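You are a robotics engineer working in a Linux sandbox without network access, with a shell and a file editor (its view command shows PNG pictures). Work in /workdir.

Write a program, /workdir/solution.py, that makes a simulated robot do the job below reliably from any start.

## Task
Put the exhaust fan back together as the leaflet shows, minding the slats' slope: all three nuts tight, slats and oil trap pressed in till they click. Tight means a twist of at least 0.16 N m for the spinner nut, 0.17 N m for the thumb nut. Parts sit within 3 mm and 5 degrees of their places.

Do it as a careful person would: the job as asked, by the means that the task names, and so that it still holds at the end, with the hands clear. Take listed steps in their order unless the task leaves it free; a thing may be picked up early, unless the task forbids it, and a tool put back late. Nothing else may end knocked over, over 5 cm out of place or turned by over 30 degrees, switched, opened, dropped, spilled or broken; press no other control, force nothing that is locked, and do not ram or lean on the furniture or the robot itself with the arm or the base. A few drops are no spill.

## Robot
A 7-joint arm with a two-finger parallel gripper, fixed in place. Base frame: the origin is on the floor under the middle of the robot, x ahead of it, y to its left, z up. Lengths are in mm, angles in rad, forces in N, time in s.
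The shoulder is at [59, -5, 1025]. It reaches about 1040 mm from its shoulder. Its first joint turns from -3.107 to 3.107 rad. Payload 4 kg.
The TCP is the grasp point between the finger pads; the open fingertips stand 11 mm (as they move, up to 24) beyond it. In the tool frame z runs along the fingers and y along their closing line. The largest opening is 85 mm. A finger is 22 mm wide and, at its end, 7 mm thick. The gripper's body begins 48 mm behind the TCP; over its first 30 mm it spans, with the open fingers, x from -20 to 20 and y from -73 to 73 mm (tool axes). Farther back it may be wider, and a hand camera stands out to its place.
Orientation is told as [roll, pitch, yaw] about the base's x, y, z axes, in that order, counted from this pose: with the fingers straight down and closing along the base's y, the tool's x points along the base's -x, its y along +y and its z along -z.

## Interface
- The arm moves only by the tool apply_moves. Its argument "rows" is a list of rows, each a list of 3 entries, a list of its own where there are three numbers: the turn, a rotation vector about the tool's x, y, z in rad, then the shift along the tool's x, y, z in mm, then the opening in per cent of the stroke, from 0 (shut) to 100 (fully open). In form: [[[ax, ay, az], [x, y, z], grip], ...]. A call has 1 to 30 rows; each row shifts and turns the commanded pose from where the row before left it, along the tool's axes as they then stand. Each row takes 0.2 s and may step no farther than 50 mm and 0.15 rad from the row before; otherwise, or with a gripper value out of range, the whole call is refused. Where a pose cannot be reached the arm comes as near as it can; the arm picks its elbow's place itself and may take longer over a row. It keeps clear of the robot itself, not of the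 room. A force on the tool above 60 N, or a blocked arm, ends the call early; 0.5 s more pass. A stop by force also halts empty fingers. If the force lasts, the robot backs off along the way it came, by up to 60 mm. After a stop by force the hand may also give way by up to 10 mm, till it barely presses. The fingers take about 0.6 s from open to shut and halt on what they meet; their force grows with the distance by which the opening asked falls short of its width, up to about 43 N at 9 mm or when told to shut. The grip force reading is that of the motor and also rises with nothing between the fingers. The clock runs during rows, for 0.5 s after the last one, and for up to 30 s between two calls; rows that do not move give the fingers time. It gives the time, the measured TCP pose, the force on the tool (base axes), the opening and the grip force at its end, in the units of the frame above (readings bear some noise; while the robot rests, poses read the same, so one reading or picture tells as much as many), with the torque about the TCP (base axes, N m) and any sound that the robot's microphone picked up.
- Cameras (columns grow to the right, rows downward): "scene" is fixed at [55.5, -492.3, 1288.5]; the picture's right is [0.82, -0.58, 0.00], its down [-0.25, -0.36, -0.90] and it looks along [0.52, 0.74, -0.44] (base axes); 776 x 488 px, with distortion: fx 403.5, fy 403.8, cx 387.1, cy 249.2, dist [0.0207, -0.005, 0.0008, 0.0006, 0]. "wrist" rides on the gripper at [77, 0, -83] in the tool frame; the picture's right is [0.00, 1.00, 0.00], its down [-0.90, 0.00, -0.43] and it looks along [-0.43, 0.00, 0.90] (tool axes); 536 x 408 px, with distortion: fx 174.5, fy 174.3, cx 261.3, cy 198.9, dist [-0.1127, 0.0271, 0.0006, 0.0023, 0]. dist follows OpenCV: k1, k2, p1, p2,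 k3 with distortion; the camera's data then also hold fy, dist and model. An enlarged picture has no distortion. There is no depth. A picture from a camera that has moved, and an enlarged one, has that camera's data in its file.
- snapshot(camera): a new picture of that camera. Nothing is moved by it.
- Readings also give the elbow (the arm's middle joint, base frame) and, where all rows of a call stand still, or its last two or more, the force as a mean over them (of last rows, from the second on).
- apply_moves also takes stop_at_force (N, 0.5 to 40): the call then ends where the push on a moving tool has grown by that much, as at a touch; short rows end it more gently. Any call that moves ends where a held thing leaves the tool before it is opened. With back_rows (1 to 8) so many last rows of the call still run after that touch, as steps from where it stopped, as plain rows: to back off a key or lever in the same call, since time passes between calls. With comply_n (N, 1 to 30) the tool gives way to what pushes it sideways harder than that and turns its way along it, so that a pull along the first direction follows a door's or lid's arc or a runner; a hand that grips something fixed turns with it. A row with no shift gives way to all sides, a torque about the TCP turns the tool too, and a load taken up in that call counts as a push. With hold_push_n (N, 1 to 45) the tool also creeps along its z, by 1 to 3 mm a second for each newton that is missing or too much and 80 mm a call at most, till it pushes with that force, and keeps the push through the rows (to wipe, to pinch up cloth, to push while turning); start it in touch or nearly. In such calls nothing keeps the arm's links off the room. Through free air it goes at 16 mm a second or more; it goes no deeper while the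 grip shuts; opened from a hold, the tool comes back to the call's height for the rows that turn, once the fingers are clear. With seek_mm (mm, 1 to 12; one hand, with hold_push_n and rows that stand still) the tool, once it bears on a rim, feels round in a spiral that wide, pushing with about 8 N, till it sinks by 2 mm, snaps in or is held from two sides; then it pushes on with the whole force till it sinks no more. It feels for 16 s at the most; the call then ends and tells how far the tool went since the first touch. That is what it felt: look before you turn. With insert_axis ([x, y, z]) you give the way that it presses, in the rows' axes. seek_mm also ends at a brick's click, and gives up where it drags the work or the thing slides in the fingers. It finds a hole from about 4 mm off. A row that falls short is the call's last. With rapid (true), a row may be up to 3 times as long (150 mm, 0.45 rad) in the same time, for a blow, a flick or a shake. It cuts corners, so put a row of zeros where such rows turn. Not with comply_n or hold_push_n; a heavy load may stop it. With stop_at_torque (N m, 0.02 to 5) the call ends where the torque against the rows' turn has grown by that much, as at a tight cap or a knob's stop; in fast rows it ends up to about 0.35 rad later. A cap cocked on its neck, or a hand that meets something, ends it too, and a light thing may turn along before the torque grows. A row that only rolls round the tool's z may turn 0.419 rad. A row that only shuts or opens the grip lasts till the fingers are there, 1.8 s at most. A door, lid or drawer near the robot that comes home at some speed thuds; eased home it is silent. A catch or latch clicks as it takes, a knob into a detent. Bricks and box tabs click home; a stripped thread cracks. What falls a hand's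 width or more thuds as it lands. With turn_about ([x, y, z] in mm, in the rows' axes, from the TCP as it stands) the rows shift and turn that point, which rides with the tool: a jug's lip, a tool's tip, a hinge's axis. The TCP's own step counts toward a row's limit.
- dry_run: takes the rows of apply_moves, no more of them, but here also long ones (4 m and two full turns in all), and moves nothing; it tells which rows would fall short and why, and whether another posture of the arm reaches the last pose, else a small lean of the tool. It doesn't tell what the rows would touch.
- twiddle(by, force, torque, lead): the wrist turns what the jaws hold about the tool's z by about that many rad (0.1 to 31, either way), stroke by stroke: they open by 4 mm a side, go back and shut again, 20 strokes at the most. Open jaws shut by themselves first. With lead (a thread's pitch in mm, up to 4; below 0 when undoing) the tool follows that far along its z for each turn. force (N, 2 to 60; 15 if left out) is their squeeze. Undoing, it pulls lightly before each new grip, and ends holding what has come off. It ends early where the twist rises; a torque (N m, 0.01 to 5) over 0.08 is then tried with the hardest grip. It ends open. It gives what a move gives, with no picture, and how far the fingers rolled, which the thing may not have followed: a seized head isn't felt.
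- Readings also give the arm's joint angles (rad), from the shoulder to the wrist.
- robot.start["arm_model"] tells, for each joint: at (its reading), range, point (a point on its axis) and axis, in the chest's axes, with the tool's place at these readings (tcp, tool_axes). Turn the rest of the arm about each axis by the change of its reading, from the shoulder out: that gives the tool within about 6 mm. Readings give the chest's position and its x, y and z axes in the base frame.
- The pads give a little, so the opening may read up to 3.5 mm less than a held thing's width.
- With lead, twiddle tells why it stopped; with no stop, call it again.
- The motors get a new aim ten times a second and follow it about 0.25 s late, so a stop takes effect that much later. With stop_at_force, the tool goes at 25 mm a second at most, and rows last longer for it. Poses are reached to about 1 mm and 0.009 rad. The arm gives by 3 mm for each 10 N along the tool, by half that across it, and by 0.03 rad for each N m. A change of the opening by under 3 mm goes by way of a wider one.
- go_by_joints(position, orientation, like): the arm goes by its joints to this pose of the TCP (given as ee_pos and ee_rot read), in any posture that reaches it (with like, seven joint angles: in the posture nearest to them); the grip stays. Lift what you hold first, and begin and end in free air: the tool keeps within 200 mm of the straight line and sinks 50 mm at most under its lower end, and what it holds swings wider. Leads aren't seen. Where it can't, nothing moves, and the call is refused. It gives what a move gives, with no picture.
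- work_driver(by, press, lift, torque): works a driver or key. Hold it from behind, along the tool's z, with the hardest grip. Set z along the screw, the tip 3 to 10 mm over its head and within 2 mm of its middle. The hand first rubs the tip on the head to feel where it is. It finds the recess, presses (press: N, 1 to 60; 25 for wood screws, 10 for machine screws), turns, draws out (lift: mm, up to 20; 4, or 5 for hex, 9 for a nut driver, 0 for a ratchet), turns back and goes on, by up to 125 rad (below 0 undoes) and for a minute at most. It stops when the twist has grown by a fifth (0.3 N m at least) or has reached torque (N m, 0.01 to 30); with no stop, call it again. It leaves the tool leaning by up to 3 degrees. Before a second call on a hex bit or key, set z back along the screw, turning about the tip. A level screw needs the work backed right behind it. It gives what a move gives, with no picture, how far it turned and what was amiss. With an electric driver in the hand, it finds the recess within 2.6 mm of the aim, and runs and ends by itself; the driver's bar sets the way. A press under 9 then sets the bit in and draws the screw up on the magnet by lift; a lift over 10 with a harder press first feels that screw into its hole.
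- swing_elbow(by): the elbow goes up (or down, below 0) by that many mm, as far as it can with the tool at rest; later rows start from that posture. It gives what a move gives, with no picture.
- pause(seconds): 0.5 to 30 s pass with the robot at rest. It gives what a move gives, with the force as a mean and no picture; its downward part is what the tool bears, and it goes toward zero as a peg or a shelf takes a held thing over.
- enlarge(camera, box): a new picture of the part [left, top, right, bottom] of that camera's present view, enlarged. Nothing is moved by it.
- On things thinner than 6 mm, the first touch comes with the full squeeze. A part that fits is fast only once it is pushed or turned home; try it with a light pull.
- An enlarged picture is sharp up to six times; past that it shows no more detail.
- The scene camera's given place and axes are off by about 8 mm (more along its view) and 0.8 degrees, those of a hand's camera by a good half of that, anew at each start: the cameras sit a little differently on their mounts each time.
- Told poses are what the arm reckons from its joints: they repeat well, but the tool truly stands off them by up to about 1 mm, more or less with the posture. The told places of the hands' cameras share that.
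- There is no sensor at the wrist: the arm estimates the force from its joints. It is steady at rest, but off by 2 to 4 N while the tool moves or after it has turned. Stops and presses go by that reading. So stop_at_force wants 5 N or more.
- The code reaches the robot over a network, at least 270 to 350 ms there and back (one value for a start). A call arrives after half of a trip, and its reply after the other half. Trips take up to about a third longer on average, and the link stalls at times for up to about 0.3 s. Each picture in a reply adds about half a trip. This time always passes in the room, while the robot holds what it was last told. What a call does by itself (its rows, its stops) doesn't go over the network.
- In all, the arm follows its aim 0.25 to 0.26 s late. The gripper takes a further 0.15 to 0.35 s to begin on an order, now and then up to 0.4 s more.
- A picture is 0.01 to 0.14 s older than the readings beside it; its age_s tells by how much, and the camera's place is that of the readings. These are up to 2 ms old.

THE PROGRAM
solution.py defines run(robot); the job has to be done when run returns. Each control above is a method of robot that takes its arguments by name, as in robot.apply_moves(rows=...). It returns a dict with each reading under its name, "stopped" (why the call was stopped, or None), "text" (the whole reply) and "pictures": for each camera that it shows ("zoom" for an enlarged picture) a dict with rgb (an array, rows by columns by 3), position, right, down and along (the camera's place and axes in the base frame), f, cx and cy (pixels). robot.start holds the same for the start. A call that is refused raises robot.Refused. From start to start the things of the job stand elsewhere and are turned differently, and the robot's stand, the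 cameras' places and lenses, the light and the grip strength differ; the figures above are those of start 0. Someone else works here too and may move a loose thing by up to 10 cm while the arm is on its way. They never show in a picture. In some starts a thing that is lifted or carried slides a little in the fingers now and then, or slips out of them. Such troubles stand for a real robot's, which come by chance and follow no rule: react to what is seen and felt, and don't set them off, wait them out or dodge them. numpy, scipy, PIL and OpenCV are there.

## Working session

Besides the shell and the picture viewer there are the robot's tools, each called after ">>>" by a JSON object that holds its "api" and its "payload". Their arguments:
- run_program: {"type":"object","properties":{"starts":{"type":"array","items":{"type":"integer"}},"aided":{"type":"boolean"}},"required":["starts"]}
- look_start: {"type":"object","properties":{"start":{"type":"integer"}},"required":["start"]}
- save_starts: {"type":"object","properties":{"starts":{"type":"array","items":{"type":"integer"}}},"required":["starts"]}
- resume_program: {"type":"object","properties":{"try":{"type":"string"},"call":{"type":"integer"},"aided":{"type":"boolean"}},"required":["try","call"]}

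Start 0 reads:
t: 0.0
ee_pos: [384.2, -211.3, 1118.5]
ee_rot: [0.002, 0.0, 0.0]
wrist_force: [0.0, 0.0, 0.0]
torque: [0.0, 0.0, 0.0]
opening: 85.0
finger_force: 0.1
joint angles: [-0.168, 0.18, 0.518, 1.445, -0.089, 1.541, -2.461]
elbow: [136.1, -19.0, 1438.0]
chest position: [-0.2, 0.0, 1024.7]
chest axes: [[1.0, 0.0, 0.0], [0.0, 1.0, 0.0], [0.0, 0.0, 1.0]]
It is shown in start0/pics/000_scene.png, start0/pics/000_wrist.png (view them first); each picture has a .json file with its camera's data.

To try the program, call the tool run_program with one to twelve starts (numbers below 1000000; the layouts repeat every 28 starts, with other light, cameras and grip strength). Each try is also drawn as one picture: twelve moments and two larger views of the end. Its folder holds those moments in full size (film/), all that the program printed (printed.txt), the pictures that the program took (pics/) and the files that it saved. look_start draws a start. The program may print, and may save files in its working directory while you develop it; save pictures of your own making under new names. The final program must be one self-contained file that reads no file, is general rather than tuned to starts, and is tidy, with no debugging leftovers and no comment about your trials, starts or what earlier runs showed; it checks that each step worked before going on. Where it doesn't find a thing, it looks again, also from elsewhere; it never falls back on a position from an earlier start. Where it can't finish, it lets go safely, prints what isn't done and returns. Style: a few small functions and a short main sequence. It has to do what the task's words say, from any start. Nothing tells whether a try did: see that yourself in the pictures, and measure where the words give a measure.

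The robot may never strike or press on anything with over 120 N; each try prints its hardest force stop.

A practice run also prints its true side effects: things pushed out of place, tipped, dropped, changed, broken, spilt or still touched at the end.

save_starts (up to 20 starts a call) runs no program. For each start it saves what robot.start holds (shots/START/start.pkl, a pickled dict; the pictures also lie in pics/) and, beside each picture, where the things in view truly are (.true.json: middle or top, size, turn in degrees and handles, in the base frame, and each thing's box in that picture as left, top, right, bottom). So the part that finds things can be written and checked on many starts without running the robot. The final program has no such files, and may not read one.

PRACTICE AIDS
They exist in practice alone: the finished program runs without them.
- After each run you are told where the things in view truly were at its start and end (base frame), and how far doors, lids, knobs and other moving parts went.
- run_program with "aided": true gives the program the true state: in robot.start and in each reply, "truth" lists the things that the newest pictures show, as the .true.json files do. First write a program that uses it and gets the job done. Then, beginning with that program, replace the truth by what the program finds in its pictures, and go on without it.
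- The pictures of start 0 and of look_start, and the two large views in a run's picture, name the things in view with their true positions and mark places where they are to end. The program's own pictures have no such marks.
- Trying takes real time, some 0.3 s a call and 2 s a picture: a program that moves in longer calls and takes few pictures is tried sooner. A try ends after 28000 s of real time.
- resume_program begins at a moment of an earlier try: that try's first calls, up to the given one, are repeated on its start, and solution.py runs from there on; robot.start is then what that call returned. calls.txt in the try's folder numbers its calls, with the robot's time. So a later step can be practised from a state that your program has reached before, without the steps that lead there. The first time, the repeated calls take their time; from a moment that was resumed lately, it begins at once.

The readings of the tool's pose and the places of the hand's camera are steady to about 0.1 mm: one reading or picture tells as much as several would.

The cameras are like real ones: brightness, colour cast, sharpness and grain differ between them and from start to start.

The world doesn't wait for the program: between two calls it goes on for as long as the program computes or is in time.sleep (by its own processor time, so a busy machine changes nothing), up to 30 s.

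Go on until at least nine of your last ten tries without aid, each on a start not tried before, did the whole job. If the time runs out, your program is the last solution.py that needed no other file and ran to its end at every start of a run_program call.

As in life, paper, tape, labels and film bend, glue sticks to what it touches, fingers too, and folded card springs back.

```bash
cd /workdir && ls -laR . | head -50 && cat start0/pics/*.json && nproc && free -g
```

```text
.:
total 16
drwxr-xr-x  4 agent agent 4096 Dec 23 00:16 .
drwxr-xr-x 22 root  root  4096 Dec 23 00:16 ..
drwxr-xr-x  2 agent agent 4096 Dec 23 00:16 pics
drwxr-xr-x  3 agent agent 4096 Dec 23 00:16 start0

./pics:
total 8
drwxr-xr-x 2 agent agent 4096 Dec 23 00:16 .
drwxr-xr-x 4 agent agent 4096 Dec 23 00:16 ..

./start0:
total 12
drwxr-xr-x 3 agent agent 4096 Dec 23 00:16 .
drwxr-xr-x 4 agent agent 4096 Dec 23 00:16 ..
drwxr-xr-x 2 agent agent 4096 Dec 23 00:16 pics

./start0/pics:
total 844
drwxr-xr-x 2 agent agent   4096 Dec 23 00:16 .
drwxr-xr-x 3 agent agent   4096 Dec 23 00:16 ..
-rw-r--r-- 1 agent agent    273 Jan  1  1970 000_scene.json
-rw-r--r-- 1 agent agent 536878 Jan  1  1970 000_scene.png
-rw-r--r-- 1 agent agent    271 Jan  1  1970 000_wrist.json
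-rw-r--r-- 1 agent agent 304817 Jan  1  1970 000_wrist.png
{"position": [55.5, -492.3, 1288.5], "right": [0.8176, -0.5758, 0.0], "down": [-0.2518, -0.3575, -0.8993], "along": [0.5178, 0.7353, -0.4372], "f": 403.5, "cx": 387.1, "cy": 249.2, "fy": 403.8, "dist": [0.0207, -0.005, 0.0008, 0.0006, 0], "model": "radial", "age_s": 0.133}{"position": [308.5, -211.6, 1201.1], "right": [0.0003, 1.0, 0.001], "down": [0.9026, -0.0008, 0.4304], "along": [0.4304, 0.0008, -0.9026], "f": 174.5, "cx": 261.3, "cy": 198.9, "fy": 174.3, "dist": [-0.1127, 0.0271, 0.0006, 0.0023, 0], "model": "radial", "age_s": 0.136}2
               total        used        free      shared  buff/cache   available
Mem:               3           0           3           0           0           3
Swap:              0           0           0
```

View /workdir/start0/pics/000_scene.png

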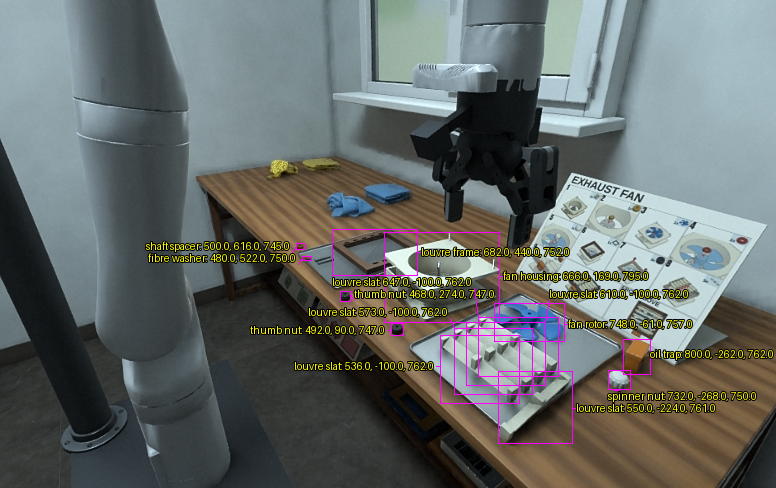

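View /workdir/start0/pics/000_wrist.png

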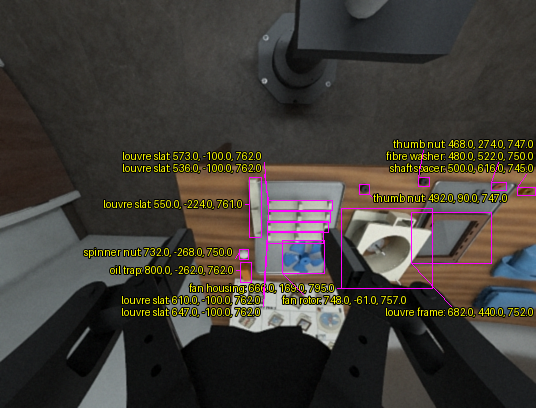

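>>> {"api": "save_starts", "payload": {"starts": [0,1,2,3,4,5,6,7,8,9,10,11,12,13,14,15,16,17,18,19]}}

```text
shots/0: start.pkl, pics/000_scene.true.json, pics/000_wrist.true.json
shots/1: start.pkl, pics/000_scene.true.json, pics/000_wrist.true.json
shots/2: start.pkl, pics/000_scene.true.json, pics/000_wrist.true.json
shots/3: start.pkl, pics/000_scene.true.json, pics/000_wrist.true.json
shots/4: start.pkl, pics/000_scene.true.json, pics/000_wrist.true.json
shots/5: start.pkl, pics/000_scene.true.json, pics/000_wrist.true.json
shots/6: start.pkl, pics/000_scene.true.json, pics/000_wrist.true.json
shots/7: start.pkl, pics/000_scene.true.json, pics/000_wrist.true.json
shots/8: start.pkl, pics/000_scene.true.json, pics/000_wrist.true.json
shots/9: start.pkl, pics/000_scene.true.json, pics/000_wrist.true.json
shots/10: start.pkl, pics/000_scene.true.json, pics/000_wrist.true.json
shots/11: start.pkl, pics/000_scene.true.json, pics/000_wrist.true.json
shots/12: start.pkl, pics/000_scene.true.json, pics/000_wrist.true.json
shots/13: start.pkl, pics/000_scene.true.json, pics/000_wrist.true.json
shots/14: start.pkl, pics/000_scene.true.json, pics/000_wrist.true.json
shots/15: start.pkl, pics/000_scene.true.json, pics/000_wrist.true.json
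shots/16: start.pkl, pics/000_scene.true.json, pics/000_wrist.true.json
shots/17: start.pkl, pics/000_scene.true.json, pics/000_wrist.true.json
shots/18: start.pkl, pics/000_scene.true.json, pics/000_wrist.true.json
shots/19: start.pkl, pics/000_scene.true.json, pics/000_wrist.true.json
```

>>> {"api": "save_starts", "payload": {"starts": [20,21,22,23,24,25,26,27]}}

```text
shots/20: start.pkl, pics/000_scene.true.json, pics/000_wrist.true.json
shots/21: start.pkl, pics/000_scene.true.json, pics/000_wrist.true.json
shots/22: start.pkl, pics/000_scene.true.json, pics/000_wrist.true.json
shots/23: start.pkl, pics/000_scene.true.json, pics/000_wrist.true.json
shots/24: start.pkl, pics/000_scene.true.json, pics/000_wrist.true.json
shots/25: start.pkl, pics/000_scene.true.json, pics/000_wrist.true.json
shots/26: start.pkl, pics/000_scene.true.json, pics/000_wrist.true.json
shots/27: start.pkl, pics/000_scene.true.json, pics/000_wrist.true.json
```

```bash
cd /workdir && ls -R shots/0 && cat shots/0/pics/000_scene.true.json && python3 -c "
import pickle
d=pickle.load(open('shots/0/start.pkl','rb'))
for k,v in d.items():
    if k=='pictures':
        for c,p in v.items():
            print(c,{a:(b if a!='rgb' else b.shape) for a,b in p.items()})
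    else: print(k,':',v)
"; python3 -V; pip list 2>/dev/null
```

```text
shots/0:
pics
start.pkl

shots/0/pics:
000_scene.json
000_scene.png
000_scene.true.json
000_wrist.json
000_wrist.png
000_wrist.true.json
{"time_s": 0.0, "things": [{"name": "fan housing", "centre": [666.0, 169.0, 795.0], "size": [210.0, 239.0, 111.0], "yaw": -98.0, "tilt": 0, "foot_top_z": [740.0, 851.0], "box": [384, 232, 499, 322]}, {"name": "shaft spacer", "centre": [500.0, 616.0, 745.0], "size": [22.0, 22.0, 10.0], "yaw": -166.0, "tilt": 0, "foot_top_z": [740.0, 750.0], "box": [296, 243, 304, 249]}, {"name": "fan rotor", "centre": [748.0, -61.0, 757.0], "size": [146.0, 144.0, 26.0], "yaw": -90.0, "tilt": 0, "foot_top_z": [744.0, 770.0], "box": [494, 303, 564, 341]}, {"name": "fibre washer", "centre": [480.0, 522.0, 750.0], "size": [26.0, 26.0, 4.0], "yaw": 142.0, "tilt": 19, "foot_top_z": [742.0, 758.0], "box": [302, 256, 311, 260]}, {"name": "louvre frame", "centre": [682.0, 440.0, 752.0], "size": [210.0, 210.0, 16.0], "yaw": -91.0, "tilt": 0, "foot_top_z": [744.0, 760.0], "box": [332, 229, 417, 275]}, {"name": "spinner nut", "centre": [732.0, -268.0, 750.0], "size": [32.0, 32.0, 21.0], "yaw": -45.0, "tilt": 0, "foot_top_z": [740.0, 761.0], "box": [608, 370, 630, 389]}, {"name": "thumb nut", "centre": [468.0, 274.0, 747.0], "size": [25.0, 25.0, 14.0], "yaw": -82.0, "tilt": 0, "foot_top_z": [740.0, 754.0], "box": [340, 291, 350, 301]}, {"name": "thumb nut", "centre": [492.0, 90.0, 747.0], "size": [25.0, 25.0, 14.0], "yaw": -78.0, "tilt": 0, "foot_top_z": [740.0, 754.0], "box": [391, 323, 403, 335]}, {"name": "louvre slat", "centre": [550.0, -224.0, 761.0], "size": [180.0, 22.0, 36.0], "yaw": -176.0, "tilt": 10, "foot_top_z": [739.0, 782.0], "box": [498, 371, 572, 443]}, {"name": "louvre slat",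 "centre": [536.0, -100.0, 762.0], "size": [180.0, 22.0, 36.0], "yaw": -90.0, "tilt": 0, "foot_top_z": [744.0, 780.0], "box": [440, 335, 519, 403]}, {"name": "louvre slat", "centre": [573.0, -100.0, 762.0], "size": [180.0, 22.0, 36.0], "yaw": -90.0, "tilt": 0, "foot_top_z": [744.0, 780.0], "box": [454, 328, 532, 394]}, {"name": "louvre slat", "centre": [610.0, -100.0, 762.0], "size": [180.0, 22.0, 36.0], "yaw": -90.0, "tilt": 0, "foot_top_z": [744.0, 780.0], "box": [466, 322, 545, 385]}, {"name": "louvre slat", "centre": [647.0, -100.0, 762.0], "size": [180.0, 22.0, 36.0], "yaw": -90.0, "tilt": 0, "foot_top_z": [744.0, 780.0], "box": [478, 317, 558, 376]}, {"name": "oil trap", "centre": [800.0, -262.0, 762.0], "size": [56.0, 27.0, 44.0], "yaw": -169.0, "tilt": 0, "foot_top_z": [740.0, 784.0], "box": [623, 339, 650, 374]}]}stopped : None
text : t: 0.0
ee_pos: [384.2, -211.3, 1118.5]
ee_rot: [0.002, 0.0, 0.0]
wrist_force: [0.0, 0.0, 0.0]
torque: [0.0, 0.0, 0.0]
opening: 85.0
finger_force: 0.1
joint angles: [-0.168, 0.18, 0.518, 1.445, -0.089, 1.541, -2.461]
elbow: [136.1, -19.0, 1438.0]
chest position: [-0.2, 0.0, 1024.7]
chest axes: [[1.0, 0.0, 0.0], [0.0, 1.0, 0.0], [0.0, 0.0, 1.0]]
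t : 0.0
ee_pos : [384.2, -211.3, 1118.5]
ee_rot : [0.002, 0.0, 0.0]
wrist_force : [0.0, 0.0, 0.0]
torque : [0.0, 0.0, 0.0]
opening : 85.0
finger_force : 0.1
joint angles : [-0.168, 0.18, 0.518, 1.445, -0.089, 1.541, -2.461]
elbow : [136.1, -19.0, 1438.0]
chest position : [-0.2, 0.0, 1024.7]
chest axes : [[1.0, 0.0, 0.0], [0.0, 1.0, 0.0], [0.0, 0.0, 1.0]]
scene {'position': array([  55.5, -492.3, 1288.5]), 'right': array([ 0.8176, -0.5758,  0.    ]), 'down': array([-0.2518, -0.3575, -0.8993]), 'along': array([ 0.5178,  0.7353, -0.4372]), 'f': 403.5, 'cx': 387.1, 'cy': 249.2, 'fy': 403.8, 'dist': array([ 0.0207, -0.005 ,  0.0008,  0.0006,  0.    ]), 'model': 'radial', 'age_s': 0.133, 'rgb': (488, 776, 3)}
wrist {'position': array([ 308.5, -211.6, 1201.1]), 'right': array([3.e-04, 1.e+00, 1.e-03]), 'down': array([ 9.026e-01, -8.000e-04,  4.304e-01]), 'along': array([ 4.304e-01,  8.000e-04, -9.026e-01]), 'f': 174.5, 'cx': 261.3, 'cy': 198.9, 'fy': 174.3, 'dist': array([-0.1127,  0.0271,  0.0006,  0.0023,  0.    ]), 'model': 'radial', 'age_s': 0.136, 'rgb': (408, 536, 3)}
arm_model : {'at': [-0.16773, 0.17942, 0.51801, 1.44513, -0.08954, 1.54147, -2.46022], 'range': [[-3.05433, 3.05433], [-2.19911, 2.19911], [-3.05433, 3.05433], [0.03491, 2.53073], [-3.05433, 3.05433], [-2.04204, 2.04204], [-3.05433, 3.05433]], 'point': [[60.0, 0.0, -128.4], [59.1, -5.3, 0.0], [95.1, -17.9, 207.0], [136.1, -19.2, 413.4], [301.9, -145.5, 406.5], [384.2, -212.0, 403.3], [384.3, -211.7, 235.8]], 'axis': [[0.0, 0.0, 1.0], [0.1669, 0.986, 0.0], [-0.176, 0.0298, -0.9839], [0.6254, 0.7753, -0.0884], [-0.7763, 0.6297, 0.0305], [0.63, 0.7766, 0.001], [0.0003, -0.0015, 1.0]], 'slides': [False, False, False, False, False, False, False], 'tcp': [384.2, -211.4, 93.8], 'tool_axes': [[-1.0, 0.0001, 0.0003],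 [0.0001, 1.0, 0.0015], [-0.0003, 0.0015, -1.0]]}
Python 3.13.15
```

```bash
cd /workdir && python3 -c "
import json
for s in range(28):
    d=json.load(open(f'shots/{s}/pics/000_scene.true.json'))
    c=json.load(open(f'shots/{s}/pics/000_scene.json'))
    import pickle
    p=pickle.load(open(f'shots/{s}/start.pkl','rb'))
    print('---',s,c['position'],c['along'],p['ee_pos'],p['ee_rot'],p['chest position'])
    for t in d['things']:
        print('  ',t['name'],t['centre'],t['size'],t['yaw'],t['tilt'],t['foot_top_z'], {k:v for k,v in t.items() if k not in ('name','centre','size','yaw','tilt','foot_top_z','box')})
" > /tmp/all.txt; head -150 /tmp/all.txt; python3 -c "import cv2,scipy,numpy,PIL;print(cv2.__version__,scipy.__version__,numpy.__version__)"; python3 -c "import matplotlib"
```

```text
--- 0 [55.5, -492.3, 1288.5] [0.5178, 0.7353, -0.4372] [384.2, -211.3, 1118.5] [0.002, 0.0, 0.0] [-0.2, 0.0, 1024.7]
   fan housing [666.0, 169.0, 795.0] [210.0, 239.0, 111.0] -98.0 0 [740.0, 851.0] {}
   shaft spacer [500.0, 616.0, 745.0] [22.0, 22.0, 10.0] -166.0 0 [740.0, 750.0] {}
   fan rotor [748.0, -61.0, 757.0] [146.0, 144.0, 26.0] -90.0 0 [744.0, 770.0] {}
   fibre washer [480.0, 522.0, 750.0] [26.0, 26.0, 4.0] 142.0 19 [742.0, 758.0] {}
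   louvre frame [682.0, 440.0, 752.0] [210.0, 210.0, 16.0] -91.0 0 [744.0, 760.0] {}
   spinner nut [732.0, -268.0, 750.0] [32.0, 32.0, 21.0] -45.0 0 [740.0, 761.0] {}
   thumb nut [468.0, 274.0, 747.0] [25.0, 25.0, 14.0] -82.0 0 [740.0, 754.0] {}
   thumb nut [492.0, 90.0, 747.0] [25.0, 25.0, 14.0] -78.0 0 [740.0, 754.0] {}
   louvre slat [550.0, -224.0, 761.0] [180.0, 22.0, 36.0] -176.0 10 [739.0, 782.0] {}
   louvre slat [536.0, -100.0, 762.0] [180.0, 22.0, 36.0] -90.0 0 [744.0, 780.0] {}
   louvre slat [573.0, -100.0, 762.0] [180.0, 22.0, 36.0] -90.0 0 [744.0, 780.0] {}
   louvre slat [610.0, -100.0, 762.0] [180.0, 22.0, 36.0] -90.0 0 [744.0, 780.0] {}
   louvre slat [647.0, -100.0, 762.0] [180.0, 22.0, 36.0] -90.0 0 [744.0, 780.0] {}
   oil trap [800.0, -262.0, 762.0] [56.0, 27.0, 44.0] -169.0 0 [740.0, 784.0] {}
--- 1 [58.0, -649.1, 1286.8] [0.7563, 0.0913, -0.6478] [464.9, -269.6, 1060.8] [0.002, 0.0, 0.002] [0.1, -0.1, 1024.9]
   fan housing [683.0, -32.0, 795.0] [210.0, 239.0, 111.0] -95.0 0 [740.0, 851.0] {}
   shaft spacer [573.0, 408.0, 745.0] [22.0, 22.0, 10.0] 91.0 0 [740.0, 750.0] {}
   fan rotor [752.0, -270.0, 757.0] [146.0, 144.0, 26.0] -90.0 0 [744.0, 770.0] {}
   fibre washer [452.0, 173.0, 742.0] [26.0, 26.0, 4.0] 122.0 0 [740.0, 744.0] {}
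   louvre frame [693.0, 233.0, 752.0] [210.0, 210.0, 16.0] -89.0 0 [744.0, 760.0] {}
   spinner nut [762.0, -460.0, 750.0] [32.0, 32.0, 21.0] 18.0 0 [740.0, 761.0] {}
   thumb nut [530.0, 459.0, 747.0] [25.0, 25.0, 14.0] 85.0 0 [740.0, 754.0] {}
   thumb nut [508.0, 223.0, 751.0] [25.0, 25.0, 14.0] 8.0 0 [744.0, 758.0] {}
   louvre slat [503.0, -310.0, 762.0] [180.0, 22.0, 36.0] -90.0 0 [744.0, 780.0] {}
   louvre slat [485.0, -86.0, 758.0] [180.0, 22.0, 36.0] 108.0 0 [740.0, 776.0] {}
   louvre slat [577.0, -310.0, 762.0] [180.0, 22.0, 36.0] -90.0 0 [744.0, 780.0] {}
   louvre slat [614.0, -310.0, 762.0] [180.0, 22.0, 36.0] -90.0 0 [744.0, 780.0] {}
   louvre slat [651.0, -310.0, 762.0] [180.0, 22.0, 36.0] -90.0 0 [744.0, 780.0] {}
   oil trap [681.0, -481.0, 762.0] [56.0, 27.0, 44.0] -43.0 0 [740.0, 784.0] {}
   rotor tray [655.0, -310.0, 745.0] [260.0, 360.0, 11.0] -90.0 0 [740.0, 751.0] {}
--- 2 [54.6, 495.7, 1444.8] [0.4441, -0.4147, -0.7943] [427.7, 24.0, 1075.0] [0.0, 0.0, 0.0] [0.1, 0.1, 1024.6]
   fan housing [645.0, 254.0, 795.0] [210.0, 239.0, 111.0] 91.0 0 [740.0, 851.0] {}
   shaft spacer [519.0, 743.0, 745.0] [22.0, 22.0, 10.0] 166.0 0 [740.0, 750.0] {}
   fan rotor [702.0, 30.0, 757.0] [146.0, 144.0, 26.0] -90.0 0 [744.0, 770.0] {}
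   fibre washer [450.0, 371.0, 742.0] [26.0, 26.0, 4.0] -152.0 0 [740.0, 744.0] {}
   louvre frame [646.0, 530.0, 752.0] [210.0, 210.0, 16.0] -92.0 0 [744.0, 760.0] {}
   spinner nut [596.0, -161.0, 750.0] [32.0, 32.0, 21.0] -58.0 0 [740.0, 761.0] {}
   thumb nut [429.0, 220.0, 747.0] [25.0, 25.0, 14.0] -54.0 0 [740.0, 754.0] {}
   thumb nut [454.0, 303.0, 747.0] [25.0, 25.0, 14.0] 94.0 0 [740.0, 754.0] {}
   louvre slat [416.0, 24.0, 760.0] [180.0, 22.0, 36.0] 76.0 3 [740.0, 781.0] {}
   louvre slat [490.0, -10.0, 762.0] [180.0, 22.0, 36.0] -90.0 0 [744.0, 780.0] {}
   louvre slat [527.0, -10.0, 762.0] [180.0, 22.0, 36.0] -90.0 0 [744.0, 780.0] {}
   louvre slat [564.0, -10.0, 762.0] [180.0, 22.0, 36.0] -90.0 0 [744.0, 780.0] {}
   louvre slat [601.0, -10.0, 762.0] [180.0, 22.0, 36.0] -90.0 0 [744.0, 780.0] {}
   oil trap [694.0, -218.0, 762.0] [56.0, 27.0, 44.0] 77.0 0 [740.0, 784.0] {}
   rotor tray [605.0, -10.0, 745.0] [260.0, 360.0, 11.0] -90.0 0 [740.0, 751.0] {}
--- 3 [404.1, -644.5, 1445.7] [0.3855, 0.5285, -0.7564] [471.2, 270.7, 1013.4] [0.0, 0.0, 0.002] [-0.0, 0.0, 1024.6]
   fan housing [619.0, 52.0, 795.0] [210.0, 239.0, 111.0] -89.0 0 [740.0, 851.0] {}
   shaft spacer [566.0, 527.0, 745.0] [22.0, 22.0, 10.0] 151.0 0 [740.0, 750.0] {}
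   fan rotor [702.0, -170.0, 757.0] [146.0, 144.0, 26.0] -90.0 0 [744.0, 770.0] {}
   fibre washer [508.0, 333.0, 751.0] [26.0, 26.0, 4.0] -129.0 22 [742.0, 759.0] {}
   louvre frame [648.0, 322.0, 752.0] [210.0, 210.0, 16.0] -89.0 0 [744.0, 760.0] {}
   spinner nut [796.0, -389.0, 750.0] [32.0, 32.0, 21.0] -145.0 0 [740.0, 761.0] {}
   thumb nut [397.0, 394.0, 747.0] [25.0, 25.0, 14.0] 26.0 0 [740.0, 754.0] {}
   thumb nut [783.0, 88.0, 747.0] [25.0, 25.0, 14.0] -160.0 0 [740.0, 754.0] {}
   louvre slat [452.0, 40.0, 758.0] [180.0, 22.0, 36.0] 94.0 0 [740.0, 776.0] {}
   louvre slat [490.0, -210.0, 762.0] [180.0, 22.0, 36.0] -90.0 0 [744.0, 780.0] {}
   louvre slat [527.0, -210.0, 762.0] [180.0, 22.0, 36.0] -90.0 0 [744.0, 780.0] {}
   louvre slat [564.0, -210.0, 762.0] [180.0, 22.0, 36.0] -90.0 0 [744.0, 780.0] {}
   louvre slat [641.0, -355.0, 760.0] [180.0, 22.0, 36.0] 95.0 2 [740.0, 780.0] {}
   oil trap [737.0, -295.0, 766.0] [56.0, 27.0, 44.0] 157.0 0 [744.0, 788.0] {}
   frame tray [603.0, 320.0, 746.0] [260.0, 340.0, 12.0] -89.0 0 [740.0, 752.0] {}
--- 4 [57.9, 645.5, 1287.8] [0.7505, -0.4297, -0.5021] [454.9, -73.8, 1028.0] [0.0, 0.0, 0.0] [0.0, -0.1, 1024.9]
   fan housing [619.0, 149.0, 795.0] [210.0, 239.0, 111.0] -90.0 0 [740.0, 851.0] {}
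   shaft spacer [634.0, 589.0, 745.0] [22.0, 22.0, 10.0] -62.0 0 [740.0, 750.0] {}
   fan rotor [692.0, -80.0, 757.0] [146.0, 144.0, 26.0] -91.0 0 [744.0, 770.0] {}
   fibre washer [430.0, 264.0, 742.0] [26.0, 26.0, 4.0] 94.0 0 [740.0, 744.0] {}
   louvre frame [640.0, 440.0, 752.0] [210.0, 210.0, 16.0] -90.0 0 [744.0, 760.0] {}
   spinner nut [664.0, -318.0, 750.0] [32.0, 32.0, 21.0] 148.0 0 [740.0, 761.0] {}
   thumb nut [694.0, 293.0, 747.0] [25.0, 25.0, 14.0] 84.0 0 [740.0, 754.0] {}
   thumb nut [446.0, 630.0, 747.0] [25.0, 25.0, 14.0] -78.0 0 [740.0, 754.0] {}
   louvre slat [443.0, -117.0, 762.0] [180.0, 22.0, 36.0] -91.0 0 [744.0, 780.0] {}
   louvre slat [480.0, -117.0, 762.0] [180.0, 22.0, 36.0] -91.0 0 [744.0, 780.0] {}
   louvre slat [517.0, -118.0, 762.0] [180.0, 22.0, 36.0] -91.0 0 [744.0, 780.0] {}
   louvre slat [554.0, -118.0, 762.0] [180.0, 22.0, 36.0] -91.0 0 [744.0, 780.0] {}
   louvre slat [591.0, -119.0, 762.0] [180.0, 22.0, 36.0] -91.0 0 [744.0, 780.0] {}
   oil trap [702.0, -219.0, 766.0] [56.0, 27.0, 44.0] -132.0 0 [744.0, 788.0] {}
   rotor tray [595.0, -119.0, 745.0] [260.0, 360.0, 11.0] -91.0 0 [740.0, 751.0] {}
--- 5 [53.8, -642.4, 1447.0] [0.3683, 0.7255, -0.5814] [437.6, 139.0, 1078.2] [-0.003, 0.0, 0.003] [-0.1, 0.0, 1024.7]
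   fan housing [696.0, 156.0, 795.0] [210.0, 239.0, 111.0] 96.0 0 [740.0, 851.0] {}
   shaft spacer [477.0, 596.0, 745.0] [22.0, 22.0, 10.0] 23.0 0 [740.0, 750.0] {}
   fan rotor [752.0, -70.0, 757.0] [146.0, 144.0, 26.0] -90.0 0 [744.0, 770.0] {}
   fibre washer [514.0, 542.0, 750.0] [26.0, 26.0, 4.0] -132.0 17 [742.0, 757.0] {}
   louvre frame [695.0, 435.0, 752.0] [210.0, 210.0, 16.0] -87.0 0 [744.0, 760.0] {}
   spinner nut [809.0, -185.0, 754.0] [32.0, 32.0, 21.0] 99.0 0 [744.0, 765.0] {}
   thumb nut [502.0, 154.0, 747.0] [25.0, 25.0, 14.0] -18.0 0 [740.0, 754.0] {}
   thumb nut [612.0, 634.0, 747.0] [25.0, 25.0, 14.0] 98.0 0 [740.0, 754.0] {}
   louvre slat [460.0, -21.0, 756.0] [180.0, 22.0, 36.0] 100.0 88 [738.0, 773.0] {}
   louvre slat [540.0, -110.0, 762.0] [180.0, 22.0, 36.0] -90.0 0 [744.0, 780.0] {}
   louvre slat [577.0, -110.0, 762.0] [180.0, 22.0, 36.0] -90.0 0 [744.0, 780.0] {}
   louvre slat [614.0, -110.0, 762.0] [180.0, 22.0, 36.0] -90.0 0 [744.0, 780.0] {}
   louvre slat [651.0, -110.0, 762.0] [180.0, 22.0, 36.0] -90.0 0 [744.0, 780.0] {}
   oil trap [797.0, -292.0, 762.0] [56.0, 27.0, 44.0] 42.0 0 [740.0, 784.0] {}
--- 6 [404.6, -641.9, 1288.9] [0.4475, 0.777, -0.4428] [446.0, 111.8, 1059.1] [0.0, 0.0, 0.002] [-0.0, 0.1, 1024.9]
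   fan housing [633.0, 150.0, 795.0] [210.0, 239.0, 111.0] -88.0 0 [740.0, 851.0] {}
   shaft spacer [474.0, 441.0, 749.0] [22.0, 22.0, 10.0] 69.0 0 [744.0, 754.0] {}
   fan rotor [702.0, -70.0, 757.0] [146.0, 144.0, 26.0] -90.0 0 [744.0, 770.0] {}
   fibre washer [502.0, 308.0, 751.0] [26.0, 26.0, 4.0] 120.0 52 [737.0, 765.0] {}
   louvre frame [640.0, 440.0, 752.0] [210.0, 210.0, 16.0] -90.0 0 [744.0, 760.0] {}
   spinner nut [761.0, -204.0, 754.0] [32.0, 32.0, 21.0] 17.0 0 [744.0, 765.0] {}
   thumb nut [411.0, 501.0, 747.0] [25.0, 25.0, 14.0] -42.0 0 [740.0, 754.0] {}
   thumb nut [452.0, 175.0, 747.0] [25.0, 25.0, 14.0] -43.0 0 [740.0, 754.0] {}
   louvre slat [712.0, -284.0, 758.0] [180.0, 22.0, 36.0] 3.0 0 [740.0, 776.0] {}
   louvre slat [402.0, -108.0, 758.0] [180.0, 22.0, 36.0] 97.0 0 [740.0, 776.0] {}
   louvre slat [504.0, -91.0, 762.0] [180.0, 22.0, 36.0] 78.0 0 [744.0, 780.0] {}
   louvre slat [564.0, -110.0, 762.0] [180.0, 22.0, 36.0] -90.0 0 [744.0, 780.0] {}
   louvre slat [601.0, -110.0, 762.0] [180.0, 22.0, 36.0] -90.0 0 [744.0, 780.0] {}
   oil trap [673.0, -197.0, 766.0] [56.0, 27.0, 44.0] 0.0 0 [744.0, 788.0] {}
   rotor tray [605.0, -110.0, 745.0] [260.0, 360.0, 11.0] -90.0 0 [740.0, 751.0] {}
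--- 7 [59.5, 498.8, 1289.3] [0.9033, -0.1134, -0.4138] [469.3, -274.5, 1028.5] [0.0, -0.002, 0.0] [-0.1, -0.1, 1024.9]
   fan housing [630.0, 207.0, 795.0] [210.0, 239.0, 111.0] -88.0 0 [740.0, 851.0] {}
   shaft spacer [453.0, 267.0, 745.0] [22.0, 22.0, 10.0] 110.0 0 [740.0, 750.0] {}
   fan rotor [702.0, -20.0, 757.0] [146.0, 144.0, 26.0] -90.0 0 [744.0, 770.0] {}
   fibre washer [607.0, 357.0, 750.0] [26.0, 26.0, 4.0] 87.0 44 [740.0, 761.0] {}
   louvre frame [640.0, 490.0, 752.0] [210.0, 210.0, 16.0] -90.0 0 [744.0, 760.0] {}
   spinner nut [745.0, -147.0, 754.0] [32.0, 32.0, 21.0] 90.0 0 [744.0, 765.0] {}
   thumb nut [411.0, 408.0, 747.0] [25.0, 25.0, 14.0] 10.0 0 [740.0, 754.0] {}
   thumb nut [435.0, 142.0, 747.0] [25.0, 25.0, 14.0] 82.0 0 [740.0, 754.0] {}
   louvre slat [434.0, -102.0, 760.0] [180.0, 22.0, 36.0] -106.0 3 [740.0, 781.0] {}
   louvre slat [623.0, -216.0, 758.0] [180.0, 22.0, 36.0] 176.0 0 [740.0, 776.0] {}
   louvre slat [527.0, -60.0, 762.0] [180.0, 22.0, 36.0] -90.0 0 [744.0, 780.0] {}
   louvre slat [564.0, -60.0, 762.0] [180.0, 22.0, 36.0] -90.0 0 [744.0, 780.0] {}
   louvre slat [601.0, -60.0, 762.0] [180.0, 22.0, 36.0] -90.0 0 [744.0, 780.0] {}
   oil trap [673.0, -147.0, 766.0] [56.0, 27.0, 44.0] 0.0 0 [744.0, 788.0] {}
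   rotor tray [605.0, -60.0, 745.0] [260.0, 360.0, 11.0] -90.0 0 [740.0, 751.0] {}
--- 8 [57.6, 495.7, 1447.3] [0.7235, -0.4043, -0.5596] [429.1, -150.0, 1091.5] [0.0, 0.0, 0.0] [-0.0, 0.0, 1024.9]
   fan housing [672.0, 120.0, 795.0] [210.0, 239.0, 111.0] -82.0 0 [740.0, 851.0] {}
   shaft spacer [472.0, 376.0, 749.0] [22.0, 22.0, 10.0] -41.0 0 [744.0, 754.0] {}
   fan rotor [702.0, -121.0, 757.0] [146.0, 144.0, 26.0] -90.0 0 [744.0, 770.0] {}
   fibre washer [436.0, 218.0, 742.0] [26.0, 26.0, 4.0] -84.0 0 [740.0, 744.0] {}
   louvre frame [640.0, 390.0, 752.0] [210.0, 210.0, 16.0] -90.0 0 [744.0, 760.0] {}
   spinner nut [709.0, -356.0, 750.0] [32.0, 32.0, 21.0] 33.0 0 [740.0, 761.0] {}
   thumb nut [434.0, 89.0, 747.0] [25.0, 25.0, 14.0] -31.0 0 [740.0, 754.0] {}
   thumb nut [503.0, 581.0, 747.0] [25.0, 25.0, 14.0] 87.0 0 [740.0, 754.0] {}
   louvre slat [431.0, -212.0, 761.0] [180.0, 22.0, 36.0] 87.0 10 [739.0, 782.0] {}
   louvre slat [490.0, -160.0, 762.0] [180.0, 22.0, 36.0] -90.0 0 [744.0, 780.0] {}
   louvre slat [527.0, -160.0, 762.0] [180.0, 22.0, 36.0] -90.0 0 [744.0, 780.0] {}
   louvre slat [564.0, -160.0, 762.0] [180.0, 22.0, 36.0] -90.0 0 [744.0, 780.0] {}
   louvre slat [601.0, -160.0, 762.0] [180.0, 22.0, 36.0] -90.0 0 [744.0, 780.0] {}
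   oil trap [645.0, -305.0, 762.0] [56.0, 27.0, 44.0] 0.0 0 [740.0, 784.0] {}
   rotor tray [605.0, -160.0, 745.0] [260.0, 360.0, 11.0] -90.0 0 [740.0, 751.0] {}
--- 9 [405.4, 497.5, 1445.0] [0.5168, -0.2396, -0.8219] [448.8, -185.4, 1062.2] [0.0, 0.0, 0.0] [-0.1, -0.1, 1024.7]
   fan housing [611.0, 209.0, 795.0] [210.0, 239.0, 111.0] -92.0 0 [740.0, 851.0] {}
   shaft spacer [512.0, 437.0, 749.0] [22.0, 22.0, 10.0] -89.0 0 [744.0, 754.0] {}
   fan rotor [716.0, -76.0, 757.0] [146.0, 144.0, 26.0] 175.0 0 [744.0, 771.0] {}
   fibre washer [478.0, 402.0, 746.0] [26.0, 26.0, 4.0] -120.0 0 [744.0, 748.0] {}
   louvre frame [640.0, 490.0, 752.0] [210.0, 210.0, 16.0] -90.0 0 [744.0, 760.0] {}
   spinner nut [757.0, -255.0, 750.0] [32.0, 32.0, 21.0] -92.0 0 [740.0, 761.0] {}
   thumb nut [476.0, 650.0, 747.0] [25.0, 25.0, 14.0] 122.0 0 [740.0, 754.0] {}
4.12.0 1.16.1 2.3.5Traceback (most recent call last):
  File "<string>", line 1, in <module>
    import matplotlib
ModuleNotFoundError: No module named 'matplotlib'
```

```bash
cd /workdir && mkdir -p view && python3 -c "
from PIL import Image
for k in range(0,28,6):
    im=Image.new('RGB',(776*2,488*3))
    for i in range(6):
        if k+i<28: im.paste(Image.open(f'shots/{k+i}/pics/000_scene.png'),((i%2)*776,(i//2)*488))
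    im.save(f'view/sc{k}.png')
"
```

```text
(no output)
```

View /workdir/view/sc0.png

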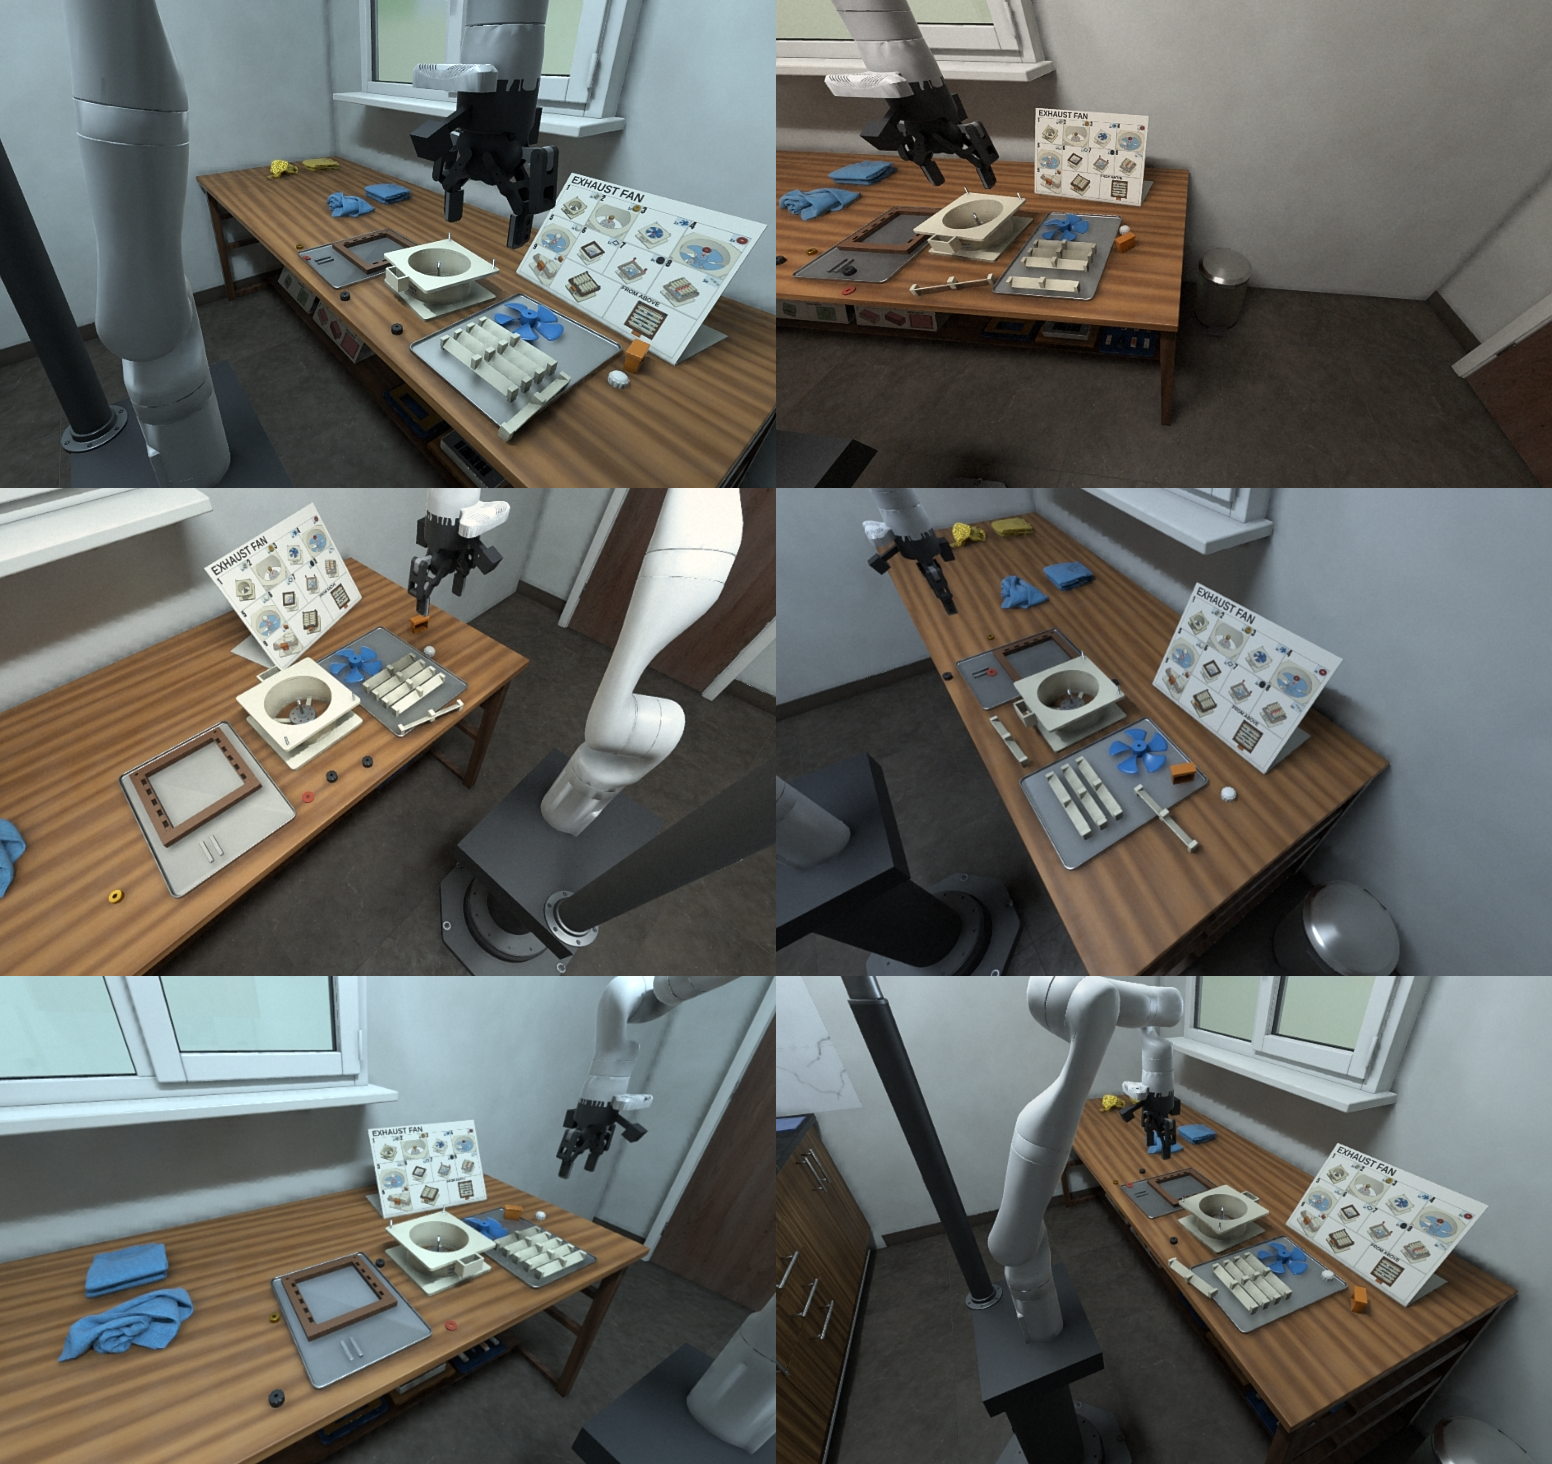

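```bash
cd /workdir && cat > /tmp/summ.py <<'E'
import json,collections
D=collections.defaultdict(list)
for s in range(28):
    seen=[]
    for cam in ('scene','wrist'):
        for t in json.load(open(f'shots/{s}/pics/000_{cam}.true.json'))['things']:
            key=(t['name'],tuple(t['centre']))
            if key in seen: continue
            seen.append(key); D[t['name']].append((s,t))
for n,l in D.items():
    print('==',n,len(l),set(tuple(t['size']) for s,t in l))
    out=[]
    for s,t in l:
        if n=='louvre slat' and t['tilt']==0 and abs(t['yaw']+90)<2: continue
        out.append(f"{s}:({t['centre'][0]:.0f},{t['centre'][1]:.0f},{t['centre'][2]:.0f}) y{t['yaw']:.0f}"+(f" T{t['tilt']}" if t['tilt'] else ''))
    print('; '.join(out))
E
python3 /tmp/summ.py
```

```text
== fan housing 28 {(210.0, 239.0, 111.0)}
0:(666,169,795) y-98; 1:(683,-32,795) y-95; 2:(645,254,795) y91; 3:(619,52,795) y-89; 4:(619,149,795) y-90; 5:(696,156,795) y96; 6:(633,150,795) y-88; 7:(630,207,795) y-88; 8:(672,120,795) y-82; 9:(611,209,795) y-92; 10:(572,223,795) y-98; 11:(555,169,795) y-77; 12:(657,109,795) y-90; 13:(625,29,795) y-92; 14:(719,72,795) y-81; 15:(685,169,795) y-93; 16:(660,161,795) y-89; 17:(517,367,795) y-46; 18:(665,128,795) y-94; 19:(710,183,795) y-91; 20:(729,106,795) y-97; 21:(628,162,795) y98; 22:(594,118,795) y-87; 23:(558,152,795) y-94; 24:(570,132,795) y-90; 25:(697,96,795) y-90; 26:(633,158,795) y-87; 27:(585,369,795) y-44
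== shaft spacer 28 {(22.0, 22.0, 10.0)}
0:(500,616,745) y-166; 1:(573,408,745) y91; 2:(519,743,745) y166; 3:(566,527,745) y151; 4:(634,589,745) y-62; 5:(477,596,745) y23; 6:(474,441,749) y69; 7:(453,267,745) y110; 8:(472,376,749) y-41; 9:(512,437,749) y-89; 10:(442,480,749) y-148; 11:(392,381,745) y103; 12:(499,145,745) y-73; 13:(506,402,749) y-88; 14:(511,365,745) y72; 15:(468,269,745) y85; 16:(450,584,745) y-21; 17:(207,478,749) y137; 18:(503,562,745) y90; 19:(513,414,745) y-77; 20:(506,384,745) y-28; 21:(477,657,745) y72; 22:(495,350,749) y162; 23:(451,666,745) y90; 24:(423,584,745) y167; 25:(496,94,745) y162; 26:(413,504,745) y119; 27:(149,506,745) y112
== fan rotor 28 {(146.0, 144.0, 26.0)}
0:(748,-61,757) y-90; 1:(752,-270,757) y-90; 2:(702,30,757) y-90; 3:(702,-170,757) y-90; 4:(692,-80,757) y-91; 5:(752,-70,757) y-90; 6:(702,-70,757) y-90; 7:(702,-20,757) y-90; 8:(702,-121,757) y-90; 9:(716,-76,757) y175; 10:(652,-20,757) y-90; 11:(702,-70,757) y-90; 12:(756,-126,757) y-90; 13:(702,-221,757) y-90; 14:(802,-170,757) y-90; 15:(752,-70,757) y-90; 16:(752,-70,757) y-90; 17:(723,269,757) y-45; 18:(758,-113,757) y178; 19:(811,-82,757) y-92; 20:(802,-120,757) y-90; 21:(752,-71,757) y-90; 22:(702,-120,757) y-90; 23:(652,-70,757) y-90; 24:(652,-118,757) y-91; 25:(764,-127,757) y-90; 26:(702,-70,757) y-90; 27:(793,269,757) y-45
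== fibre washer 27 {(26.0, 26.0, 4.0)}
0:(480,522,750) y142 T19; 1:(452,173,742) y122; 2:(450,371,742) y-152; 3:(508,333,751) y-129 T22; 4:(430,264,742) y94; 5:(514,542,750) y-132 T17; 6:(502,308,751) y120 T52; 7:(607,357,750) y87 T44; 8:(436,218,742) y-84; 9:(478,402,746) y-120; 10:(347,407,742) y-123; 11:(596,638,742) y-91; 12:(599,257,751) y-113 T51; 13:(458,96,742) y71; 14:(569,497,742) y78; 15:(534,343,746) y-139; 16:(462,465,742) y-24; 17:(95,691,742) y129; 18:(458,572,742) y-57; 19:(496,567,742) y84; 20:(496,207,742) y-15; 21:(491,492,751) y137 T21; 22:(400,325,742) y177; 23:(448,301,748) y-137 T30; 24:(504,555,742) y-79; 26:(533,646,742) y-34; 27:(335,280,742) y168
== louvre frame 28 {(210.0, 210.0, 16.0)}
0:(682,440,752) y-91; 1:(693,233,752) y-89; 2:(646,530,752) y-92; 3:(648,322,752) y-89; 4:(640,440,752) y-90; 5:(695,435,752) y-87; 6:(640,440,752) y-90; 7:(640,490,752) y-90; 8:(640,390,752) y-90; 9:(640,490,752) y-90; 10:(590,490,752) y-90; 11:(640,440,752) y-90; 12:(690,390,752) y-90; 13:(640,290,752) y-90; 14:(747,355,752) y-89; 15:(690,440,752) y-90; 16:(690,440,752) y-90; 17:(327,580,752) y-46; 18:(690,390,752) y-90; 19:(744,442,752) y-92; 20:(748,389,752) y-90; 21:(697,483,752) y-88; 22:(640,390,752) y-90; 23:(590,440,752) y-90; 24:(590,390,752) y-90; 25:(696,419,752) y-83; 26:(640,440,752) y-90; 27:(385,594,752) y-38
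== spinner nut 28 {(32.0, 32.0, 21.0)}
0:(732,-268,750) y-45; 1:(762,-460,750) y18; 2:(596,-161,750) y-58; 3:(796,-389,750) y-145; 4:(664,-318,750) y148; 5:(809,-185,754) y99; 6:(761,-204,754) y17; 7:(745,-147,754) y90; 8:(709,-356,750) y33; 9:(757,-255,750) y-92; 10:(710,-232,750) y-117; 11:(683,-190,754) y-98; 12:(731,-238,754) y50; 13:(790,-103,750) y73; 14:(845,-361,750) y159; 15:(597,-305,750) y63; 16:(795,-197,754) y90; 17:(633,-5,754) y159; 18:(792,-224,754) y-69; 19:(889,-304,750) y106; 20:(843,-260,754) y93; 21:(817,58,750) y61; 22:(775,72,750) y-28; 23:(558,-261,750) y-80; 24:(695,-245,754) y89; 25:(624,-341,750) y-93; 26:(754,-276,750) y-16; 27:(869,70,750) y160
== thumb nut 56 {(25.0, 25.0, 14.0)}
0:(468,274,747) y-82; 0:(492,90,747) y-78; 1:(530,459,747) y85; 1:(508,223,751) y8; 2:(429,220,747) y-54; 2:(454,303,747) y94; 3:(397,394,747) y26; 3:(783,88,747) y-160; 4:(694,293,747) y84; 4:(446,630,747) y-78; 5:(502,154,747) y-18; 5:(612,634,747) y98; 6:(411,501,747) y-42; 6:(452,175,747) y-43; 7:(411,408,747) y10; 7:(435,142,747) y82; 8:(434,89,747) y-31; 8:(503,581,747) y87; 9:(476,650,747) y122; 9:(445,217,747) y4; 10:(363,517,747) y105; 10:(406,294,747) y-115; 11:(397,567,747) y-173; 11:(742,198,747) y139; 12:(463,525,747) y153; 12:(446,416,747) y-1; 13:(620,453,747) y-111; 13:(558,471,747) y146; 14:(554,124,747) y99; 14:(523,63,747) y156; 15:(489,187,747) y156; 15:(510,612,747) y-178; 16:(487,213,747) y5; 16:(554,630,747) y118; 17:(313,318,747) y90; 17:(188,676,747) y-134; 18:(543,488,751) y-134; 18:(493,159,747) y118; 19:(526,162,747) y-116; 19:(761,675,747) y53; 20:(550,191,747) y142; 20:(527,80,747) y28; 21:(453,173,747) y57; 21:(454,265,747) y23; 22:(554,561,747) y40; 22:(402,379,747) y161; 23:(414,620,747) y8; 23:(391,268,747) y-120; 24:(373,220,747) y148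; 24:(363,544,747) y68; 25:(658,246,747) y-13; 25:(544,146,747) y151; 26:(450,270,747) y149; 26:(470,446,751) y-125; 27:(242,675,747) y135; 27:(268,362,747) y-69
== louvre slat 140 {(180.0, 22.0, 36.0)}
0:(550,-224,761) y-176 T10; 1:(485,-86,758) y108; 2:(416,24,760) y76 T3; 3:(452,40,758) y94; 3:(641,-355,760) y95 T2; 5:(460,-21,756) y100 T88; 6:(712,-284,758) y3; 6:(402,-108,758) y97; 6:(504,-91,762) y78; 7:(434,-102,760) y-106 T3; 7:(623,-216,758) y176; 8:(431,-212,761) y87 T10; 9:(403,-151,758) y-88; 10:(354,67,758) y81; 13:(418,-222,760) y-106 T1; 13:(731,-399,760) y-78 T2; 15:(463,-124,758) y-88; 16:(682,-283,758) y-22; 16:(841,-275,758) y87; 16:(634,-88,762) y97; 16:(450,-112,758) y93; 17:(397,191,758) y124; 17:(601,92,762) y-45; 17:(627,118,762) y-45; 17:(653,144,762) y-45; 17:(680,170,762) y-45; 18:(750,-313,758) y0; 19:(561,-111,762) y-92; 19:(598,-113,762) y-92; 19:(635,-114,762) y-92; 19:(672,-116,762) y-92; 19:(709,-117,762) y-92; 21:(714,-279,758) y4; 22:(411,-54,758) y89; 22:(541,-307,755) y164 T87; 23:(374,46,758) y-101; 23:(379,-182,760) y-98 T1; 24:(383,-100,759) y-105 T11; 24:(482,-213,757) y91 T58; 24:(635,-352,758) y-18; 25:(460,-139,758) y-85; 26:(428,-117,760) y-80 T1; 27:(646,66,762) y-45; 27:(672,92,762) y-45; 27:(636,-4,758) y-43; 27:(724,144,762) y-45; 27:(750,170,762) y-45
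== oil trap 28 {(56.0, 27.0, 44.0)}
0:(800,-262,762) y-169; 1:(681,-481,762) y-43; 2:(694,-218,762) y77; 3:(737,-295,766) y157; 4:(702,-219,766) y-132; 5:(797,-292,762) y42; 6:(673,-197,766) y0; 7:(673,-147,766) y0; 8:(645,-305,762) y0; 9:(703,-229,762) y103; 10:(587,-238,753) y-153 T86; 11:(752,-280,762) y-61; 12:(809,-331,762) y172; 13:(625,-432,762) y-49; 14:(781,-375,762) y35; 15:(723,-197,766) y0; 16:(723,-197,766) y0; 17:(874,147,762) y67; 18:(723,-247,766) y0; 19:(748,-219,766) y104; 20:(826,-378,762) y-141; 21:(771,-198,766) y-111; 22:(713,-352,762) y-178; 23:(695,-281,762) y-1; 24:(623,-244,766) y-1; 25:(771,-358,762) y123; 26:(610,-273,762) y73; 27:(944,122,762) y-4
== rotor tray 15 {(260.0, 360.0, 11.0)}
1:(655,-310,745) y-90; 2:(605,-10,745) y-90; 4:(595,-119,745) y-91; 6:(605,-110,745) y-90; 7:(605,-60,745) y-90; 8:(605,-160,745) y-90; 9:(605,-60,745) y-90; 10:(555,-60,745) y-90; 11:(605,-110,745) y-90; 14:(705,-210,745) y-90; 16:(655,-110,745) y-90; 18:(655,-160,745) y-90; 19:(713,-117,745) y-92; 22:(605,-160,745) y-90; 26:(605,-110,745) y-90
== frame tray 4 {(260.0, 340.0, 12.0)}
3:(603,320,746) y-89; 12:(645,390,746) y-90; 17:(295,549,746) y-46; 24:(545,390,746) y-90
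== fan leaflet 1 {(420.0, 193.0, 265.0)}
10:(909,-63,873) y-107
```

>>> {"api": "look_start", "payload": {"start": 6}}

```text
t: 0.0
ee_pos: [446.0, 111.8, 1059.1]
ee_rot: [0.0, 0.0, 0.002]
wrist_force: [0.0, 0.0, 0.0]
torque: [0.0, 0.0, 0.0]
opening: 85.0
finger_force: 0.1
joint angles: [-0.482, 0.428, -1.131, 1.531, 0.387, 1.431, 2.475]
elbow: [205.8, -85.8, 1410.0]
chest position: [-0.0, 0.1, 1024.9]
chest axes: [[1.0, 0.0004, 0.0], [-0.0004, 1.0, 0.0], [0.0, 0.0, 1.0]]
pictures: runs/003_start6/pics/000_scene.png, runs/003_start6/pics/000_wrist.png
```

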